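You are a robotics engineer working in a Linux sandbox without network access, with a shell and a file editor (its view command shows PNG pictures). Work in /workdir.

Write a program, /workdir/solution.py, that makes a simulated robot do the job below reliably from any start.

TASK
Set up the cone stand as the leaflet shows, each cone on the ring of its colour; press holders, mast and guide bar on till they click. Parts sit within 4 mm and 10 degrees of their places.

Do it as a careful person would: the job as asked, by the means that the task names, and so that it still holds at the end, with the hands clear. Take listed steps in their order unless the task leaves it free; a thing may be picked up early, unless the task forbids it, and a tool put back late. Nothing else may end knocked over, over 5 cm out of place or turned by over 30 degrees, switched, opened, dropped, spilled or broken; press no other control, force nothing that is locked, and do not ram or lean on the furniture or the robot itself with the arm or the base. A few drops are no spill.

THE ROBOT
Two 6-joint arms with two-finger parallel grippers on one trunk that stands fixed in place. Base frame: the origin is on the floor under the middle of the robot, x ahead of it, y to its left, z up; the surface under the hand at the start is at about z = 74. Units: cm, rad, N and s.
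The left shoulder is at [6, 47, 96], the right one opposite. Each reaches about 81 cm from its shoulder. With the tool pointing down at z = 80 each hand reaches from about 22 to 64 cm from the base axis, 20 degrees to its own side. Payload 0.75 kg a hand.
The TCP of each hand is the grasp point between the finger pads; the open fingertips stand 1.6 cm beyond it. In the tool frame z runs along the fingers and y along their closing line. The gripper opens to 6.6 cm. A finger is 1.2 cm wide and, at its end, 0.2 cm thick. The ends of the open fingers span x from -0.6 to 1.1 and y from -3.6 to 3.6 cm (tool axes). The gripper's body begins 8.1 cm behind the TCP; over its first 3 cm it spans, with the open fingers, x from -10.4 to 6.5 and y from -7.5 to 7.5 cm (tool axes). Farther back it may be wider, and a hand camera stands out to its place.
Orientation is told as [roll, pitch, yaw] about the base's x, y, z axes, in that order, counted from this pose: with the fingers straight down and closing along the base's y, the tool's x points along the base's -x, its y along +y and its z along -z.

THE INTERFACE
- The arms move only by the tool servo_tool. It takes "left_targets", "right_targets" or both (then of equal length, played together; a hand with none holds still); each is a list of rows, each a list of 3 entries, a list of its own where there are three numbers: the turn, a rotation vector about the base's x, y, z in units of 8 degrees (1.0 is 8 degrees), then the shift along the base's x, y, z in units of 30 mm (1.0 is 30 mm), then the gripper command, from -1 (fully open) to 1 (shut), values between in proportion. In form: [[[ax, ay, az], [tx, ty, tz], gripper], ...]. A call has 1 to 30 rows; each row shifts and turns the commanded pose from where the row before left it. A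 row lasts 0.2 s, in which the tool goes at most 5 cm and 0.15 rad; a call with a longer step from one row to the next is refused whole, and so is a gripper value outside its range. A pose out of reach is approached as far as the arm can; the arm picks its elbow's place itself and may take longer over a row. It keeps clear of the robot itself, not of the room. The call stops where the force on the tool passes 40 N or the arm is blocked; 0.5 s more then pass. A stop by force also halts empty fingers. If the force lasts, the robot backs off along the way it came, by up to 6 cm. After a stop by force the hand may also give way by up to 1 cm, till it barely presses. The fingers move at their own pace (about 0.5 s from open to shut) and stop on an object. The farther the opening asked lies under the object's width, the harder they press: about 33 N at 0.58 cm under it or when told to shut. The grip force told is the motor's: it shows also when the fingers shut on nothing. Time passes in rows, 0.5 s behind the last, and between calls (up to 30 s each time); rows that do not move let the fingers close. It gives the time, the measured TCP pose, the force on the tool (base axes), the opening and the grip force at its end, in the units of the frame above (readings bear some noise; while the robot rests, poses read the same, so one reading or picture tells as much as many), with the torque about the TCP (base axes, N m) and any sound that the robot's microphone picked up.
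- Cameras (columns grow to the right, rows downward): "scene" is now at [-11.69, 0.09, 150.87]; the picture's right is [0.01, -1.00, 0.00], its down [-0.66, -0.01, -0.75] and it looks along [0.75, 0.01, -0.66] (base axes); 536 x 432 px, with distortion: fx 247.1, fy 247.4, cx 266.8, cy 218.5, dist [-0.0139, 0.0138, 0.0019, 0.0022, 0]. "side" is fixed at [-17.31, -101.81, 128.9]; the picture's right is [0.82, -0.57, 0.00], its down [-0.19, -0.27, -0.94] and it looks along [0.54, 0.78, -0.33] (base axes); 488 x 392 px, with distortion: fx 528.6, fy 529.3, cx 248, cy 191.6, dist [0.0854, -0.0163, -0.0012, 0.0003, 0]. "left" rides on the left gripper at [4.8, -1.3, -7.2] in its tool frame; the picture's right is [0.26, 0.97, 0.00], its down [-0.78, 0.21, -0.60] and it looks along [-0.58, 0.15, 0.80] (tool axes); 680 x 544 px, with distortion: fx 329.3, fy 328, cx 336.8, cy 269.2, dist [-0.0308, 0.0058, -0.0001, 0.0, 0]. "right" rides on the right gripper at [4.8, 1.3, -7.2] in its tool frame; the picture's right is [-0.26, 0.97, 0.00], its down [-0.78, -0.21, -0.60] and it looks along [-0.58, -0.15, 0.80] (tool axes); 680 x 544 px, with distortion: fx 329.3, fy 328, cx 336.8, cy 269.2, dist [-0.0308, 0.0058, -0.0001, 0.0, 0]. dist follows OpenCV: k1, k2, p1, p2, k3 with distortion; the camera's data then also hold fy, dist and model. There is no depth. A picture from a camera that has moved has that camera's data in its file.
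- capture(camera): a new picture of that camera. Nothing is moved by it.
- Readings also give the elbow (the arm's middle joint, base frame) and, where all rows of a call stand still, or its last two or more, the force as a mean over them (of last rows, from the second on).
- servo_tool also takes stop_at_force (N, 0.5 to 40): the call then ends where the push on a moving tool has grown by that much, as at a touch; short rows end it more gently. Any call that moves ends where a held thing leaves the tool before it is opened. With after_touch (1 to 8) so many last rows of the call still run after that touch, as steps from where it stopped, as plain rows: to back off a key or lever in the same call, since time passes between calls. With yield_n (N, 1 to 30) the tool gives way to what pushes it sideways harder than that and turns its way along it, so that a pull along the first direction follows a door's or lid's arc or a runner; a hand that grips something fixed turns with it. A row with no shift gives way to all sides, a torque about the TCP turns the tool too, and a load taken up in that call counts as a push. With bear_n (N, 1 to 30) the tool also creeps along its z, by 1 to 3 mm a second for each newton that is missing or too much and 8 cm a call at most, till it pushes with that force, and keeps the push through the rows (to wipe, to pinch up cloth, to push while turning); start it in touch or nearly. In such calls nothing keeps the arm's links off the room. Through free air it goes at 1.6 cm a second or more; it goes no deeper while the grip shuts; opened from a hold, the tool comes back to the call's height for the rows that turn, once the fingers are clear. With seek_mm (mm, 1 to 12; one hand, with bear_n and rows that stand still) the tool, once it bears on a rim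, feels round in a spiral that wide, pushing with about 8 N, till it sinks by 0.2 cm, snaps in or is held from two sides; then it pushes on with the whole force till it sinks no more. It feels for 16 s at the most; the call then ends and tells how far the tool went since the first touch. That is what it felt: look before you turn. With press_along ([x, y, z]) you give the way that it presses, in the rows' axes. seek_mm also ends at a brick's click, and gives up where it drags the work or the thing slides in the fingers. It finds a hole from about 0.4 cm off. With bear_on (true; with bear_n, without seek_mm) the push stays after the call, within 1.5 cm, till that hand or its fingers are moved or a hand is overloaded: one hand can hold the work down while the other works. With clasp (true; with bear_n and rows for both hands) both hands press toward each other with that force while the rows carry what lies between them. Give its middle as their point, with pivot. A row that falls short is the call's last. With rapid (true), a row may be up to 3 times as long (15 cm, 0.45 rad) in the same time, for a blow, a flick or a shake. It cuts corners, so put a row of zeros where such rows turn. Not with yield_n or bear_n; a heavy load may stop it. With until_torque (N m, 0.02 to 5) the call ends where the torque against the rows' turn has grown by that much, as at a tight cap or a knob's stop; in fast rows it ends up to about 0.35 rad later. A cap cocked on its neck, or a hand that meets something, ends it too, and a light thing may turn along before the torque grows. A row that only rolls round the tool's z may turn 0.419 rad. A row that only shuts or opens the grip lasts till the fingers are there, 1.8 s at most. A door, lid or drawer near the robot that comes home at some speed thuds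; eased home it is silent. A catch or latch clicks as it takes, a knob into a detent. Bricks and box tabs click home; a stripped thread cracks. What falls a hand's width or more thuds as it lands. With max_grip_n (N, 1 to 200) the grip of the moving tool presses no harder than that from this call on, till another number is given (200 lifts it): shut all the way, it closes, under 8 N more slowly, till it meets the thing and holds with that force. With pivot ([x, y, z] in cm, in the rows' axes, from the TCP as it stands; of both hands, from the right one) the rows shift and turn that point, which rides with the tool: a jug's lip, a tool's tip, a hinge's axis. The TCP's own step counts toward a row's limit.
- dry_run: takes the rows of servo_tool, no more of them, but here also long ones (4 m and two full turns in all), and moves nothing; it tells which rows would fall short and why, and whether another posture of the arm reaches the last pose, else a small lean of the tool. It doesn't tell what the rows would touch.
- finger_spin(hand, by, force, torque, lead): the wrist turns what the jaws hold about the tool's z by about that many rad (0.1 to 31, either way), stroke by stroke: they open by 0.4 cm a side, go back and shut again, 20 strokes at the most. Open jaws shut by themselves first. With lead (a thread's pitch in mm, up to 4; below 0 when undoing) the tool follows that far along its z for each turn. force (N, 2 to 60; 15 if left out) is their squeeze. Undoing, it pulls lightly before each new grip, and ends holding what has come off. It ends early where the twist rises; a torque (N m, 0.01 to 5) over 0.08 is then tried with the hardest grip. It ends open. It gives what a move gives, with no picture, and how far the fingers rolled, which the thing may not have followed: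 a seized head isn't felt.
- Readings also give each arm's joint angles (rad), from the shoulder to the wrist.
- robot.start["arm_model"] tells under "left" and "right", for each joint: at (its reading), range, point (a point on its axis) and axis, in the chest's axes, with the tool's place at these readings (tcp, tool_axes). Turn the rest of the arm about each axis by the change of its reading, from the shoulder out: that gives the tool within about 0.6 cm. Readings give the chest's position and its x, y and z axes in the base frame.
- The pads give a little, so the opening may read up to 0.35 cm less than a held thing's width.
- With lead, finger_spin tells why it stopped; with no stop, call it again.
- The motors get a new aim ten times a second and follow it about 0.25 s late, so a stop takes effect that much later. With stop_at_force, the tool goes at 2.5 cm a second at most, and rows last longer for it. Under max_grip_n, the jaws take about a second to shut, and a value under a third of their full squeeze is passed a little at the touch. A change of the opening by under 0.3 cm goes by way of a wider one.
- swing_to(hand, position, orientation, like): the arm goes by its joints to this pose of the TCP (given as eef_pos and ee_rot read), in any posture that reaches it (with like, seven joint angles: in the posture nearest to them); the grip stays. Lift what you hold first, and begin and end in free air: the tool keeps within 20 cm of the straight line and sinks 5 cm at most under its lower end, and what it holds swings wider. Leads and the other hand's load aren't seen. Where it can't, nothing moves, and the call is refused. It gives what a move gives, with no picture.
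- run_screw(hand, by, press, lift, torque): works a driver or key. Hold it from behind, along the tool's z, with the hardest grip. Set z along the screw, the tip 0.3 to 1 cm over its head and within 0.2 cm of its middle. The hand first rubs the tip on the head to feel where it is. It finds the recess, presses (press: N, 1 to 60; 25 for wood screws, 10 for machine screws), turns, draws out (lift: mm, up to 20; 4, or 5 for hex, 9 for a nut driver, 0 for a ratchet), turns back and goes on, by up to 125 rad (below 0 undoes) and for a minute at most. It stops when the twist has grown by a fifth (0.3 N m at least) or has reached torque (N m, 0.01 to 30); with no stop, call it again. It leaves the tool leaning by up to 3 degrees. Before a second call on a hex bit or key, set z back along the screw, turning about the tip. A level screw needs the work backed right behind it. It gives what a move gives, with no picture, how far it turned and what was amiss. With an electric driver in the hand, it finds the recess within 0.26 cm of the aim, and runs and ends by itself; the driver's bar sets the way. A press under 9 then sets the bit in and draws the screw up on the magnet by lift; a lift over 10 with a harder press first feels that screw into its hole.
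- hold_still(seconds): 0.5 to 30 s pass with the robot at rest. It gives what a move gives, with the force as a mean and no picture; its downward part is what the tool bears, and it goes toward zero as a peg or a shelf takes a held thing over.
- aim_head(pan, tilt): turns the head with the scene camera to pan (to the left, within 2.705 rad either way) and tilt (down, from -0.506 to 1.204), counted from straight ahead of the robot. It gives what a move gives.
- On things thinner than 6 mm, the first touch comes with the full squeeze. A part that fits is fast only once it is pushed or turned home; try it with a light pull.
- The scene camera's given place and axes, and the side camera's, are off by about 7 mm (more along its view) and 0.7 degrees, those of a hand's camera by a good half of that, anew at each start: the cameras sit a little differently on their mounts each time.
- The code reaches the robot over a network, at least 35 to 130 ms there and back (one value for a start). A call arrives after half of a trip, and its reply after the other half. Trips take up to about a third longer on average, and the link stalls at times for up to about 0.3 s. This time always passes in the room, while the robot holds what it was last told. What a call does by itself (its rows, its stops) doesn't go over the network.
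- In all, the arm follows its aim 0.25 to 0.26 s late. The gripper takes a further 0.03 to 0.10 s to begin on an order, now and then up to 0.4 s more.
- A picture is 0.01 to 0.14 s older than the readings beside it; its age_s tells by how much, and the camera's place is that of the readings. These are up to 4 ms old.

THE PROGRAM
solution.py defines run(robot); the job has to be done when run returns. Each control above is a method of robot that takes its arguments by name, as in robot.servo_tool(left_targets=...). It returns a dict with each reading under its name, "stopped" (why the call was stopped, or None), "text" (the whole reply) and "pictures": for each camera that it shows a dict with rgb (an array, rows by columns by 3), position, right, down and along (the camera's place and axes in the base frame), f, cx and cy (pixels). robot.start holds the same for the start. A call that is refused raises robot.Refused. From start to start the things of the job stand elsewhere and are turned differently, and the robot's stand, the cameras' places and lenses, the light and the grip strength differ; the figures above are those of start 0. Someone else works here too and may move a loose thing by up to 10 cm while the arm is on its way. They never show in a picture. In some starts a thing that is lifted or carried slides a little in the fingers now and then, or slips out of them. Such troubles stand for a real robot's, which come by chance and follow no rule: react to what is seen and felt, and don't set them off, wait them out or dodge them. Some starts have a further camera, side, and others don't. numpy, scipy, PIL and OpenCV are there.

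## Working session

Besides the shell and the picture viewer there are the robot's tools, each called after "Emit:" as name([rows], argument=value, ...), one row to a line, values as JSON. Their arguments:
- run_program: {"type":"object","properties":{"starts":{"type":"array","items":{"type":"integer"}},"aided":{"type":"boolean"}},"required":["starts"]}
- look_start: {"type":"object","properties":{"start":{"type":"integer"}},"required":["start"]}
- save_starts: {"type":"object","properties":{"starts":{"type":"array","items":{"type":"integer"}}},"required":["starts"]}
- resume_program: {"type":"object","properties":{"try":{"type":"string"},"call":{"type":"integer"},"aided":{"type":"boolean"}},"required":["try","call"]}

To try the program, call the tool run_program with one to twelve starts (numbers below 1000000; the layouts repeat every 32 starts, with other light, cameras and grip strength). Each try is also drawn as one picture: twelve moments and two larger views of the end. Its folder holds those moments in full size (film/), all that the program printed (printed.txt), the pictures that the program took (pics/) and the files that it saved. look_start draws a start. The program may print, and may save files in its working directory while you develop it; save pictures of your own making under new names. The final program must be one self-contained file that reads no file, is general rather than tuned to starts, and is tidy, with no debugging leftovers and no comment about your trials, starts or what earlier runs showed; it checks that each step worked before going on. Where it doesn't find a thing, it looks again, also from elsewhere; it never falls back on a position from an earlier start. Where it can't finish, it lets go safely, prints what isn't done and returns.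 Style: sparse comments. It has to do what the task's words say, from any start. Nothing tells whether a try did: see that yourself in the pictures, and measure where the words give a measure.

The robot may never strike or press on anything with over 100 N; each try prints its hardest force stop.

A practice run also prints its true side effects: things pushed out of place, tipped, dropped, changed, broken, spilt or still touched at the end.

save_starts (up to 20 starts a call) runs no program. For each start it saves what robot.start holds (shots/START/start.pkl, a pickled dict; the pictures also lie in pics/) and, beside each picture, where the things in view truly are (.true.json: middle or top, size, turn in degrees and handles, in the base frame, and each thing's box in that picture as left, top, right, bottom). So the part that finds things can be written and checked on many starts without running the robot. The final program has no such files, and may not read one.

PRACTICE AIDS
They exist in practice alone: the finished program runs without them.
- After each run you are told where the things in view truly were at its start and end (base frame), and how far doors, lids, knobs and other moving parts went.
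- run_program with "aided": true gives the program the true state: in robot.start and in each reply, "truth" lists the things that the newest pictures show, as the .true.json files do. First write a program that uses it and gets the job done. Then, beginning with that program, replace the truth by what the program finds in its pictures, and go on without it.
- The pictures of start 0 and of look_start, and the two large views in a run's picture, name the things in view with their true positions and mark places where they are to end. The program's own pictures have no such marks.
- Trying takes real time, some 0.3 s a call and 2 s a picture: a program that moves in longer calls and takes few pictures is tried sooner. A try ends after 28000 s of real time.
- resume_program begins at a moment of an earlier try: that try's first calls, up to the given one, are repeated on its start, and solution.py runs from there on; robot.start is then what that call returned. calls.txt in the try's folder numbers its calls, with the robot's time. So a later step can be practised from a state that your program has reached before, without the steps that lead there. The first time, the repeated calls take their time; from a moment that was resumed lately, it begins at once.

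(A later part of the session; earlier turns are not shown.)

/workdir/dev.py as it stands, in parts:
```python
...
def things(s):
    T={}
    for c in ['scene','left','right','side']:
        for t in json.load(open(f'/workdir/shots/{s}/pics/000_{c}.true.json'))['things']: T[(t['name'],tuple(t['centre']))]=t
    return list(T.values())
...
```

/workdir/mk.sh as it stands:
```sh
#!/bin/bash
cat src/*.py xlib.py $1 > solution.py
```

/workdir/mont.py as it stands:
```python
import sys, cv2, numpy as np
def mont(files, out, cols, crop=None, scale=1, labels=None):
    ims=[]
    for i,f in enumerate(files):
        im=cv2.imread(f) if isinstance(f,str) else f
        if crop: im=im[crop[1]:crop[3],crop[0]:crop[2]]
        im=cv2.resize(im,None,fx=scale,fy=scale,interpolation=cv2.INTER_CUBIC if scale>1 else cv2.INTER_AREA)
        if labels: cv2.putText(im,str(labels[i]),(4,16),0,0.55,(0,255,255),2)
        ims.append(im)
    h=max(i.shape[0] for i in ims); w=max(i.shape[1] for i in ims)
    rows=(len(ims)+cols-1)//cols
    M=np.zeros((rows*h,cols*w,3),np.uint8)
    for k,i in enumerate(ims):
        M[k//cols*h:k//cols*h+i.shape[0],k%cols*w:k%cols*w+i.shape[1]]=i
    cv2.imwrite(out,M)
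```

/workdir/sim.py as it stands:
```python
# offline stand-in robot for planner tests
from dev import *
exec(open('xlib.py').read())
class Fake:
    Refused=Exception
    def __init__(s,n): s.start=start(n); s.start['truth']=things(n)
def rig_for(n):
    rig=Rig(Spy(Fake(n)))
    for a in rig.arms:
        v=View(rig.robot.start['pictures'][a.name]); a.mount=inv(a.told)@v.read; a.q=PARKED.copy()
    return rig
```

View /workdir/start0/pics/000_scene.png

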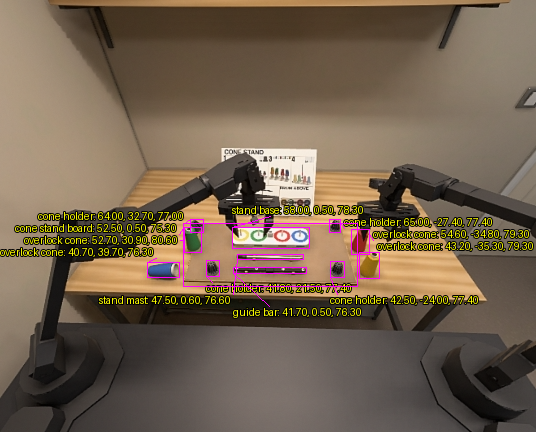

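```bash
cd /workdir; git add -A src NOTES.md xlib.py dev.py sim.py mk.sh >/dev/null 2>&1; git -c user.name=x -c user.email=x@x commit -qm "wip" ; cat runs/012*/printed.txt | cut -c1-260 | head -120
```

```text
  look 0 left  base True [-0.01 -0.1   0.04] [-1.26  0.11  2.77] gre+ mas+ gui+ 0.3s
  look 1 left  base True [-0.05  0.03 -0.09] [0.1  0.   0.23] red+ mas+ gui+ 0.3s
  look 2 right  base True [-0.33  0.72  0.24] [ 3.01 -1.7  -1.83] gre+ mas+ gui+ 0.3s
  look 3 right  base True [-0.15 -0.08 -0.12] [-0.05 -0.27 -0.12] hol+ gre+ blu+ mas+ gui+ 0.3s
[11 t32 r34] fit a holder
    choose_pick a holder: 5.38 right pinch [0.  0.  2.2] z [-0.   -0.57 -0.82] toolz [-0.   -0.57 -0.82]
[11 t32 r34] take right a holder
  look 4 right  base None [0. 0. 0.] [0. 0. 0.] hol+ hol+ 0.1s
    slide right: F [-1.6, -2.8, 0.3] gap 5.8
    slide right: F [-1.6, -2.8, 1.0] gap 5.8
    slide right: F [2.3, 2.2, -1.0] gap 3.47
  look 5 right  base None [0. 0. 0.] [0. 0. 0.] hol+ hol+ 0.2s
        true [32.9, -29.8, 81.1] tilt 0 yaw 58.0 est-true [-0.12 -0.51 -0.13] base [53.0, 0.5] -90.0 est [53.   0.5]
[22 t56 r61] insert right a holder
  look 6 right  base True [0.01 0.1  0.02] [ 0.03 -0.14  0.1 ] hol+ hol+ mas+ 0.2s
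        true [52.8, -4.5, 84.8] tilt 1 yaw -153.0 est-true [ 0.25  0.34 -0.13] base [53.0, 0.5] -90.0 est [53.   0.5]
    slide right: F [-0.1, -0.3, -0.2] gap 3.47 off [-0.25 -0.12  3.93] true [52.6, -4.8, 83.6] tilt 2 yaw -153.0 est-true [ 0.18  0.39 -0.07] base [53.0, 0.5] -90.0 est [53.   0.5]
    centre right a holder: F [-2.0, -1.7, 0.2] gap 3.47 off [-0.06 -0.03  4.31] true [52.8, -4.7, 84.0] tilt 1 yaw -153.0 est-true [ 0.2   0.4  -0.09] base [53.0, 0.5] -90.0 est [53.   0.5]
    slide right: F [4.4, 4.0, 1.4] gap 3.47 off [0.15 0.28 3.11] true [52.9, -4.4, 82.8] tilt 4 yaw -153.0 est-true [ 0.23  0.36 -0.09] base [53.0, 0.5] -90.0 est [53.   0.5]
    slide right: F [1.3, 2.5, 0.6] gap 3.47 off [0.21 0.36 1.88] true [52.9, -4.4, 81.5] tilt 2 yaw -153.0 est-true [ 0.27  0.43 -0.02] base [53.0, 0.5] -90.0 est [53.   0.5]
    >> heard snap stopped None
    press right a holder: F [2.7, 3.2, -0.7] gap 3.47 off [-0.47 -0.16 -0.05] true [52.4, -4.8, 79.6] tilt 1 yaw -152.0 est-true [ 0.16  0.38 -0.05] base [52.5, 0.0] -91.0 est [53.   0.5]
    slide right: F [-0.8, -0.5, -1.0] gap 4.97
  DONE true [52.4, -4.8, 79.6] tilt 1 yaw -152.0 est-true [0.6 0.5 0. ] base [52.5, 0.0] -91.0 est [53.   0.5]
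[39 t90 r121] fit a holder
    choose_pick a holder: 5.44 left pinch [0.  0.  2.2] z [-0.41  0.41 -0.82] toolz [-0.41  0.41 -0.82]
[40 t95 r125] take left a holder
  look 7 left  base None [0. 0. 0.] [0. 0. 0.] hol+ hol+ blu+ mas- 0.3s
    slide left: F [-0.9, 0.0, -0.4] gap 5.8
    slide left: F [0.3, -0.1, -0.8] gap 5.8
    slide left: F [1.7, -1.5, -0.7] gap 3.45
  look 8 left  base None [0. 0. 0.] [0. 0. 0.] hol+ hol+ blu- 0.2s
        true [33.3, 28.8, 81.6] tilt 2 yaw -48.0 est-true [ 0.02 -0.11 -0.05] base [52.5, 0.0] -91.0 est [53.   0.5]
[50 t113 r145] insert left a holder
  look 9 left  base True [0.22 0.25 0.01] [0.05 0.05 0.45] hol- hol+ mas+ gui+ 0.3s
        true [53.1, 12.8, 84.6] tilt 4 yaw 100.0 est-true [0.24 0.03 0.15] base [52.5, 0.0] -91.0 est [52.75  0.31]
    slide left: F [1.5, -1.5, -0.2] gap 3.32 off [-0.12  0.11  4.17] true [52.6, 12.3, 83.6] tilt 2 yaw 99.0 est-true [0.19 0.11 0.17] base [52.5, 0.0] -91.0 est [52.75  0.31]
    centre left a holder: F [1.0, -0.3, 0.4] gap 3.32 off [ 0.03 -0.02  4.26] true [52.7, 12.2, 83.7] tilt 3 yaw 99.0 est-true [0.25 0.05 0.16] base [52.5, 0.0] -91.0 est [52.75  0.31]
    slide left: F [1.1, -2.4, -0.3] gap 3.32 off [-0.02 -0.21  3.05] true [52.6, 12.0, 82.5] tilt 2 yaw 100.0 est-true [0.26 0.11 0.15] base [52.4, 0.0] -91.0 est [52.75  0.31]
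    slide left: F [-3.8, 2.5, 3.4] gap 3.32 off [ 0.   -0.27  1.73] true [52.7, 12.0, 81.2] tilt 2 yaw 100.0 est-true [0.18 0.06 0.13] base [52.4, 0.0] -91.0 est [52.75  0.31]
    >> heard snap stopped None
    press left a holder: F [2.5, -1.2, -0.8] gap 3.32 off [-0.53  0.05  0.14] true [52.2, 12.2, 79.6] tilt 1 yaw 99.0 est-true [0.18 0.14 0.14] base [52.2, 0.3] -90.0 est [52.75  0.31]
    slide left: F [3.5, -1.7, -1.9] gap 5.06
  DONE true [52.2, 12.2, 79.6] tilt 0 yaw 99.0 est-true [0.69 0.11 0.  ] base [52.2, 0.3] -90.0 est [52.75  0.31]
[66 t145 r205] fit the red cone
    choose_pick the red cone: 5.37 right pinch [-0.   0.   8.3] z [-0.41  0.41 -0.82] toolz [-0.41  0.4  -0.82]
[67 t151 r210] take right the red cone
  look 10 right  base True [ 0.17 -0.03 -0.05] [-0.24  0.02 -0.22] gre+ red+ mas+ gui+ 0.3s
    slide right: F [-0.9, -0.3, -0.7] gap 6.58
    slide right: F [0.9, 0.0, 0.0] gap 6.58
    slide right: F [2.5, 1.7, -1.9] gap 4.21
  look 11 right  base True [0.01 0.01 0.01] [0.   0.02 0.08] red+ mas+ 0.2s
        true [40.8, -18.1, 84.1] tilt 1 yaw 60.0 est-true [ 0.26 -0.03  0.02] base [52.2, 0.3] -90.0 est [52.45  0.21]
[76 t169 r231] insert right the red cone
  look 12 right  base True [ 0.12 -0.03  0.02] [-0.15 -0.08 -0.01] hol+ gre+ red+ 0.2s
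        true [52.3, -4.7, 88.1] tilt 3 yaw -31.0 est-true [ 0.16 -0.03  0.06] base [52.2, 0.3] -90.0 est [52.31  0.22]
    slide right: F [4.9, 3.9, -0.9] gap 4.21 off [ 0.28 -0.23  3.96] true [52.4, -4.7, 87.0] tilt 1 yaw -31.0 est-true [ 0.17 -0.05  0.03] base [52.2, 0.3] -90.0 est [52.31  0.22]
    centre right the red cone: F [-2.2, -2.5, -1.4] gap 4.21 off [-0.12 -0.21  4.3 ] true [52.0, -4.6, 87.3] tilt 1 yaw -30.0 est-true [ 0.19 -0.05  0.07] base [52.2, 0.3] -90.0 est [52.31  0.22]
    slide right: F [2.9, 3.0, -0.9] gap 4.21 off [ 0.01 -0.05  2.85] true [52.1, -4.6, 85.9] tilt 0 yaw -31.0 est-true [ 0.21 -0.03  0.03] base [52.2, 0.3] -90.0 est [52.31  0.22]
    slide right: F [-0.2, 0.8, -1.0] gap 4.21 off [ 0.   -0.22  0.83] true [52.1, -4.7, 83.9] tilt 0 yaw -31.0 est-true [ 0.21 -0.06  0.01] base [52.2, 0.3] -90.0 est [52.31  0.22]
    slide right: F [0.6, 1.3, -0.4] gap 4.21 off [-0.07 -0.06  0.05] true [52.1, -4.6, 83.1] tilt 0 yaw -31.0 est-true [ 0.12 -0.05  0.03] base [52.2, 0.3] -90.0 est [52.31  0.22]
    slide right: F [2.4, 1.6, 0.5] gap 6.22
  DONE true [52.1, -4.6, 83.1] tilt 0 yaw -31.0 est-true [ 0.2   0.02 -0.02] base [52.2, 0.3] -90.0 est [52.31  0.22]
[87 t193 r260] fit the yellow cone
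    choose_pick the yellow cone: 4.69 right pinch [0.  0.  8.3] z [ 0.21  0.79 -0.57] toolz [ 0.21  0.79 -0.57]
[87 t193 r261] take right the yellow cone
  look 13 right  base True [-0.1  -0.03 -0.14] [-0.4   0.13 -0.18] hol- yel+ mas+ gui+ 0.3s
    slide right: F [1.8, 0.9, -1.1] gap 6.59
    slide right: F [1.7, 0.8, -1.2] gap 6.59
    slide right: F [0.2, 0.3, -0.8] gap 4.22
  look 14 right  base True [-0.04  0.04 -0.01] [-0.06 -0.05  0.09] yel+ mas+ gui+ 0.3s
        true [58.0, -21.1, 84.6] tilt 1 yaw -89.0 est-true [ 0.01 -0.08 -0.1 ] base [52.2, 0.3] -90.0 est [52.23  0.14]
[95 t209 r279] insert right the yellow cone
  look 15 right  base True [-0.07 -0.1   0.02] [-0.13  0.1  -0.01] yel+ gre+ blu+ mas+ 0.3s
        true [52.4, 11.8, 87.9] tilt 2 yaw -103.0 est-true [ 0.04 -0.   -0.05] base [52.2, 0.3] -90.0 est [52.29  0.22]
    slide right: F [2.9, 4.2, -0.5] gap 4.22 off [ 0.02 -0.12  4.47] true [52.3, 12.2, 87.5] tilt 0 yaw -103.0 est-true [ 0.02 -0.09  0.05] base [52.2, 0.3] -90.0 est [52.29  0.22]
    centre right the yellow cone: F [2.9, 4.2, -0.5] gap 4.22 off [ 0.02 -0.12  4.47] true [52.3, 12.2, 87.5] tilt 0 yaw -103.0 est-true [ 0.02 -0.09  0.05] base [52.2, 0.3] -90.0 est [52.29  0.22]
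    slide right: F [0.7, 0.5, -0.7] gap 4.22 off [ 0.03 -0.02  3.37] true [52.3, 12.3, 86.4] tilt 0 yaw -103.0 est-true [-0.   -0.1   0.05] base [52.2, 0.3] -90.0 est [52.29  0.22]
    slide right: F [-2.6, -2.9, 0.0] gap 4.22 off [-0.02 -0.15  1.56] true [52.2, 12.2, 84.6] tilt 0 yaw -103.0 est-true [ 0.06 -0.12  0.04] base [52.2, 0.3] -90.0 est [52.29  0.22]
    slide right: F [-5.3, -4.8, -0.6] gap 4.22 off [-0.09 -0.22  0.4 ] true [52.2, 12.1, 83.5] tilt 0 yaw -103.0 est-true [ 0.   -0.08 -0.02] base [52.2, 0.3] -90.0 est [52.29  0.22]
    slide right: F [3.5, 3.4, 0.3] gap 6.22
  DONE true [52.2, 12.1, 83.1] tilt 0 yaw -103.0 est-true [ 0.1   0.12 -0.02] base [52.2, 0.3] -90.0 est [52.29  0.22]
[103 t228 r302] fit the mast
    choose_pick the mast: 4.09 right pinch [ 0.   0.  16.5] z [-0.   -0.82 -0.57] toolz [-0.    0.57 -0.82]
[103 t228 r304] take right the mast
  look 16 right  base True [ 0.03 -0.01 -0.01] [ 0.08  0.02 -0.01] hol+ blu+ mas+ gui+ 0.3s
    slide right: F [-2.2, -1.8, 0.7] gap 3.41
    slide right: F [0.6, 0.5, -0.6] gap 3.41
    slide right: F [2.9, 2.2, -1.3] gap 0.9
  look 17 right  base True [-0.02  0.01  0.05] [-0.04  0.02 -0.02] hol+ mas+ gui+ 0.2s
        true [42.6, 0.6, 80.3] tilt 90 yaw 3.0 est-true [ 0.12 -0.16 -0.17] base [52.2, 0.3] -90.0 est [52.21  0.25]
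[112 t249 r327] insert right the mast
  look 18 right  base None [0. 0. 0.] [0. 0. 0.] gre+ blu- mas+ 0.1s
        true [52.1, 0.3, 93.5] tilt 3 yaw 94.0 est-true [0.12 0.23 0.13] base [52.2, 0.3] -90.0 est [52.21  0.25]
  look 19 left  base True [ 0.08 -0.    0.03] [-0.02 -0.44  0.14] gre+ mas+ 0.3s
        true [52.2, 0.4, 93.7] tilt 3 yaw 94.0 est-true [ 0.07 -0.04  0.06] base [52.2, 0.3] -90.0 est [52.18  0.24]
    slide right: F [6.0, 4.4, 1.9] gap 0.9 off [-0.11  0.22  2.43] true [52.1, 0.5, 92.5] tilt 1 yaw 92.0 est-true [ 0.05 -0.05  0.13] base [52.2, 0.3] -90.0 est [52.18  0.24]
    centre right the mast: F [-3.4, -2.4, -0.6] gap 0.9 off [ 0.06 -0.22  2.93] true [52.1, 0.5, 92.9] tilt 1 yaw 92.0 est-true [ 0.1  -0.13  0.22] base [52.2, 0.3] -90.0 est [52.18  0.24]
    slide right: F [3.6, 2.1, 6.5] gap 0.9 off [0.05 0.56 2.43] true [52.1, 0.6, 92.5] tilt 2 yaw 91.0 est-true [ 0.09 -0.07  0.13] base [52.2, 0.3] -90.0 est [52.18  0.24]
    slide right: F [-0.4, 0.6, -0.5] gap 0.9 off [-0.04  0.02  3.02] true [52.1, 0.4, 93.0] tilt 2 yaw 91.0 est-true [ 0.07 -0.12  0.22] base [52.2, 0.3] -90.0 est [52.18  0.24]
    centre right the mast: F [-0.4, 0.6, -0.5] gap 0.9 off [-0.04  0.02  3.02] true [52.1, 0.4, 93.0] tilt 2 yaw 91.0 est-true [ 0.07 -0.12  0.22] base [52.2, 0.3] -90.0 est [52.18  0.24]
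  look 20 left  base True [-0.01 -0.02  0.07] [-0.05  0.03  0.03] gre+ mas+ 0.3s
        true [52.1, 0.4, 93.0] tilt 2 yaw 91.0 est-true [-0.02 -0.02  0.07] base [52.2, 0.3] -90.0 est [52.17  0.24]
    slide right: F [-0.9, -0.8, -1.2] gap 0.9 off [ 0.02 -0.2   2.55] true [52.2, 0.1, 92.7] tilt 0 yaw 90.0 est-true [-0.03  0.02  0.05] base [52.2, 0.3] -90.0 est [52.17  0.24]
    centre right the mast: F [1.7, 0.7, -0.8] gap 0.9 off [0.02 0.06 2.64] true [52.1, 0.5, 92.8] tilt 1 yaw 90.0 est-true [ 0.   -0.09  0.04] base [52.2, 0.3] -90.0 est [52.17  0.24]
    slide right: F [1.0, 0.6, -0.1] gap 0.9 off [-0.19  0.17  1.47] true [52.1, 0.3, 91.7] tilt 0 yaw 89.0 est-true [-0.07  0.02 -0.04] base [52.2, 0.3] -90.0 est [52.17  0.24]
    >> heard snap stopped None
    press right the mast: F [6.4, 4.9, -0.2] gap 0.9 off [-0.57 -0.34  0.16] true [51.8, 0.2, 90.4] tilt 2 yaw 90.0 est-true [-0.21 -0.2  -0.04] base [52.1, 0.2] -90.0 est [52.17  0.24]
    slide right: F [-0.3, 0.0, -1.6] gap 3.0
  DONE true [52.2, 0.2, 90.3] tilt 0 yaw 90.0 est-true [-0.03  0.04 -0.1 ] base [52.2, 0.2] -90.0 est [52.17  0.24]
[133 t292 r394] fit the guide bar
    choose_pick the guide bar: 2.72 left pinch [0.  6.4 1.3] z [-0.   -0.77 -0.64] toolz [-0.04 -0.77 -0.64]
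[134 t298 r400] take left the guide bar
  look 21 left  base True [-0.   -0.06 -0.03] [-0.16 -0.01 -0.09] gui+ 0.2s
    slide left: F [1.6, -2.4, 0.4] gap 3.63
    slide left: F [1.9, 0.1, -1.5] gap 3.63
    slide left: F [-0.9, 0.4, -0.9] gap 1.2
  look 22 left  base True [-0.    0.   -0.01] [-0.02 -0.02  0.  ] gui- 0.2s
        true [36.8, 0.8, 80.1] tilt 1 yaw -90.0 est-true [-0.08  0.02 -0.17] base [52.2, 0.2] -90.0 est [52.19  0.31]
[143 t316 r420] insert left the guide barbash: git: command not found
```

```bash
cd /workdir; cat runs/012*/printed.txt | cut -c1-220 | sed -n 120,145p; python3 - <<'E'
from dev import *
for n in (0,6,29):
    for t in things(n):
        print(n,{k:v for k,v in t.items() if k not in('box',)})
E
sed -n 1,60p t17.py
```

```text
[143 t316 r420] insert left the guide bar
  look 23 left  base None [0. 0. 0.] [0. 0. 0.] hol+ gui+ 0.1s
        true [52.9, -0.1, 105.2] tilt 2 yaw -90.0 est-true [0.05 0.23 0.05] base [52.2, 0.2] -90.0 est [52.19  0.31]
  look 24 right  base None [0. 0. 0.] [0. 0. 0.] gre+ blu+ gui+ 0.1s
        true [52.8, -0.1, 105.4] tilt 1 yaw -90.0 est-true [0.18 0.16 0.02] base [52.2, 0.2] -90.0 est [52.19  0.31]
    slide left: F [-1.1, 1.2, -0.5] gap 1.19 off [-0.01 -0.05  1.21] true [52.1, 0.2, 103.5] tilt 0 yaw -91.0 est-true [0.09 0.06 0.36] base [52.2, 0.2] -90.0 est [52.19  0.31]
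    centre left the guide bar: F [-1.1, 1.2, -0.5] gap 1.19 off [-0.01 -0.05  1.21] true [52.1, 0.2, 103.5] tilt 0 yaw -91.0 est-true [0.09 0.06 0.36] base [52.2, 0.2] -90.0 est [52.19  0.31]
    >> heard snap stopped None
    slide left: F [4.5, -2.0, 2.9] gap 1.19 off [0.04 0.   0.46] true [52.2, 0.2, 102.8] tilt 0 yaw -90.0 est-true [0.04 0.12 0.31] base [52.2, 0.2] -90.0 est [52.19  0.31]
    press left the guide bar: F [2.1, -1.2, -1.3] gap 1.19 off [0.05 0.02 0.42] true [52.2, 0.2, 102.8] tilt 0 yaw -90.0 est-true [0.04 0.13 0.27] base [52.2, 0.2] -90.0 est [52.19  0.31]
    slide left: F [3.8, -1.5, 1.0] gap 3.45
  DONE true [52.2, 0.2, 102.8] tilt 0 yaw -90.0 est-true [-0.01  0.11 -0.15] base [52.2, 0.2] -90.0 est [52.19  0.31]
  look 25 left  base None [0. 0. 0.] [0. 0. 0.] hol+ 0.1s
  look 26 right  base None [0. 0. 0.] [0. 0. 0.] gre+ blu+ 0.1s
real {'servo_tool': 407.94540309906006, 'capture': 41.35231304168701} 461.4055366516113 cpu 13.004988377
0 {'name': 'overlock cone', 'centre': [43.2, -35.3, 79.3], 'size': [5.6, 5.6, 10.6], 'yaw': 91.0, 'tilt': 0, 'foot_top_z': [74.0, 84.6]}
0 {'name': 'overlock cone', 'centre': [52.7, 30.9, 80.6], 'size': [5.6, 5.6, 10.6], 'yaw': -54.0, 'tilt': 0, 'foot_top_z': [75.3, 85.9]}
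0 {'name': 'overlock cone', 'centre': [54.6, -34.8, 79.3], 'size': [5.6, 5.6, 10.6], 'yaw': 179.0, 'tilt': 0, 'foot_top_z': [74.0, 84.6]}
0 {'name': 'overlock cone', 'centre': [40.7, 39.7, 76.3], 'size': [5.6, 5.6, 10.6], 'yaw': -165.0, 'tilt': 96, 'foot_top_z': [72.2, 80.5]}
0 {'name': 'cone holder', 'centre': [64.0, 32.7, 77.0], 'size': [4.8, 4.8, 4.2], 'yaw': -106.0, 'tilt': 31, 'foot_top_z': [73.7, 80.3]}
0 {'name': 'cone holder', 'centre': [41.8, 21.5, 77.4], 'size': [4.8, 4.8, 4.2], 'yaw': 23.0, 'tilt': 0, 'foot_top_z': [75.3, 79.5]}
0 {'name': 'cone holder', 'centre': [42.5, -24.0, 77.4], 'size': [4.8, 4.8, 4.2], 'yaw': -57.0, 'tilt': 0, 'foot_top_z': [75.3, 79.5]}
0 {'name': 'cone holder', 'centre': [65.0, -27.4, 77.4], 'size': [4.8, 4.8, 4.2], 'yaw': -111.0, 'tilt': 0, 'foot_top_z': [75.3, 79.5]}
0 {'name': 'stand mast', 'centre': [47.5, 0.6, 76.6], 'size': [1.6, 1.6, 25.2], 'yaw': -116.0, 'tilt': 90, 'foot_top_z': [75.8, 77.4]}
0 {'name': 'guide bar', 'centre': [41.7, 0.5, 76.3], 'size': [26.0, 1.6, 1.7], 'yaw': -90.0, 'tilt': 0, 'foot_top_z': [75.5, 77.2]}
0 {'name': 'cone stand board', 'centre': [52.5, 0.5, 75.3], 'size': [62.0, 30.0, 2.7], 'yaw': -90.0, 'tilt': 0, 'foot_top_z': [74.0, 76.7]}
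0 {'name': 'stand base', 'centre': [58.0, 0.5, 78.3], 'size': [31.0, 9.2, 6.0], 'yaw': -90.0, 'tilt': 0, 'foot_top_z': [75.3, 81.3]}
6 {'name': 'overlock cone', 'centre': [59.7, -26.9, 80.6], 'size': [5.6, 5.6, 10.6], 'yaw': -83.0, 'tilt': 0, 'foot_top_z': [75.3, 85.9]}
6 {'name': 'overlock cone', 'centre': [50.1, 31.2, 80.6], 'size': [5.6, 5.6, 10.6], 'yaw': -89.0, 'tilt': 0, 'foot_top_z': [75.3, 85.9]}
6 {'name': 'overlock cone', 'centre': [46.2, -33.3, 79.3], 'size': [5.6, 5.6, 10.6], 'yaw': 101.0, 'tilt': 0, 'foot_top_z': [74.0, 84.6]}
6 {'name': 'overlock cone', 'centre': [57.7, 39.3, 76.4], 'size': [5.6, 5.6, 10.6], 'yaw': -173.0, 'tilt': 96, 'foot_top_z': [72.1, 80.6]}
6 {'name': 'cone holder', 'centre': [36.7, 32.1, 77.0], 'size': [4.8, 4.8, 4.2], 'yaw': 83.0, 'tilt': 29, 'foot_top_z': [73.5, 80.5]}
6 {'name': 'cone holder', 'centre': [42.0, -0.1, 77.4], 'size': [4.8, 4.8, 4.2], 'yaw': -81.0, 'tilt': 0, 'foot_top_z': [75.3, 79.5]}
6 {'name': 'cone holder', 'centre': [54.7, -35.3, 76.1], 'size': [4.8, 4.8, 4.2], 'yaw': -16.0, 'tilt': 0, 'foot_top_z': [74.0, 78.2]}
6 {'name': 'cone holder', 'centre': [37.0, -33.3, 76.1], 'size': [4.8, 4.8, 4.2], 'yaw': 138.0, 'tilt': 0, 'foot_top_z': [74.0, 78.2]}
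6 {'name': 'stand mast', 'centre': [47.5, 0.6, 76.6], 'size': [1.6, 1.6, 25.2], 'yaw': -119.0, 'tilt': 90, 'foot_top_z': [75.8, 77.4]}
6 {'name': 'guide bar', 'centre': [46.2, -19.2, 76.1], 'size': [26.0, 1.6, 1.7], 'yaw': 0.0, 'tilt': 0, 'foot_top_z': [75.3, 77.0]}
6 {'name': 'cone stand board', 'centre': [52.5, 0.5, 75.3], 'size': [62.0, 30.0, 2.7], 'yaw': -90.0, 'tilt': 0, 'foot_top_z': [74.0, 76.7]}
6 {'name': 'stand base', 'centre': [58.0, 0.5, 78.3], 'size': [31.0, 9.2, 6.0], 'yaw': -90.0, 'tilt': 0, 'foot_top_z': [75.3, 81.3]}
29 {'name': 'overlock cone', 'centre': [70.7, -21.8, 76.3], 'size': [5.6, 5.6, 10.6], 'yaw': -105.0, 'tilt': 96, 'foot_top_z': [72.2, 80.5]}
29 {'name': 'overlock cone', 'centre': [51.3, 34.8, 80.6], 'size': [5.6, 5.6, 10.6], 'yaw': -81.0, 'tilt': 0, 'foot_top_z': [75.3, 85.9]}
29 {'name': 'overlock cone', 'centre': [47.8, -34.9, 76.4], 'size': [5.6, 5.6, 10.6], 'yaw': 43.0, 'tilt': 96, 'foot_top_z': [72.8, 79.9]}
29 {'name': 'overlock cone', 'centre': [59.9, 45.3, 76.4], 'size': [5.6, 5.6, 10.6], 'yaw': 90.0, 'tilt': 96, 'foot_top_z': [73.0, 79.7]}
29 {'name': 'cone holder', 'centre': [32.6, 32.0, 77.4], 'size': [4.8, 4.8, 4.2], 'yaw': 111.0, 'tilt': 0, 'foot_top_z': [75.3, 79.5]}
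29 {'name': 'cone holder', 'centre': [54.7, 27.2, 77.4], 'size': [4.8, 4.8, 4.2], 'yaw': -176.0, 'tilt': 0, 'foot_top_z': [75.3, 79.5]}
29 {'name': 'cone holder', 'centre': [45.4, -16.7, 77.4], 'size': [4.8, 4.8, 4.2], 'yaw': 79.0, 'tilt': 0, 'foot_top_z': [75.3, 79.5]}
29 {'name': 'cone holder', 'centre': [33.4, -22.0, 77.4], 'size': [4.8, 4.8, 4.2], 'yaw': 20.0, 'tilt': 0, 'foot_top_z': [75.3, 79.5]}
29 {'name': 'stand mast', 'centre': [42.5, 5.6, 76.6], 'size': [1.6, 1.6, 25.2], 'yaw': -117.0, 'tilt': 90, 'foot_top_z': [75.8, 77.4]}
29 {'name': 'guide bar', 'centre': [28.9, 8.2, 74.8], 'size': [26.0, 1.6, 1.7], 'yaw': -85.0, 'tilt': 180, 'foot_top_z': [74.0, 75.7]}
29 {'name': 'cone stand board', 'centre': [47.5, 5.5, 75.3], 'size': [62.0, 30.0, 2.7], 'yaw': -90.0, 'tilt': 0, 'foot_top_z': [74.0, 76.7]}
29 {'name': 'stand base', 'centre': [53.0, 5.5, 78.3], 'size': [31.0, 9.2, 6.0], 'yaw': -90.0, 'tilt': 0, 'foot_top_z': [75.3, 81.3]}
from t16 import *
def hand_views(rig,L):
    for l in L[1:]:
        arm=rig.left if l['cam']=='left' else rig.right
        v0=logview(l); g=colour_gain(v0,rig.room.board); v=View(l['pic'],1. if g is None else g); v.T=v0.T; v.blocked=v0.blocked
        for a in rig.arms: a.q=PARKED.copy()
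        arm.q=arm.solve(l['tool']); D=l['B']@inv(rig.errors.frame()); rig.room.furnish(D@rig.room.board,D@rig.room.leaflet); rig.errors.place_base(l['B'],0,0)
        yield arm,v,l
if __name__=='__main__':
    ims=[]; ns=[int(a) for a in sys.argv[1].split(',')] if len(sys.argv)>1 else sorted(RUNS)
    for n in ns:
        rig,v,L,f=scene_rig(n); b=np.array([t for t in things(n) if t['name']=='stand base'][0]['centre'])
        for arm,v,l in hand_views(rig,L):
            for p in rig.parts: p.forget()
            off=np.r_[l['B'][:2,3]-b[:2],0]; seek(rig,v,arm,n,off,len(ns)<2); print(n,arm.name,' '.join(p.name.split()[1]+'?'*int(p.ex<=.8) for p in rig.parts if p.known))
            im=show(v,[(BOARD,rig.room.board)]+[(p.pieces,p.T) for p in rig.parts if p.known],.92,None,1,flip=False)
            m=cv2.resize(rig.unseen(v,arm,'dark'),im.shape[1::-1])>0; im[m]=im[m]*[1,.7,.7]; ims.append(cv2.rotate(im,cv2.ROTATE_180))
    mont(ims[:6],'v/a.png',3)
```

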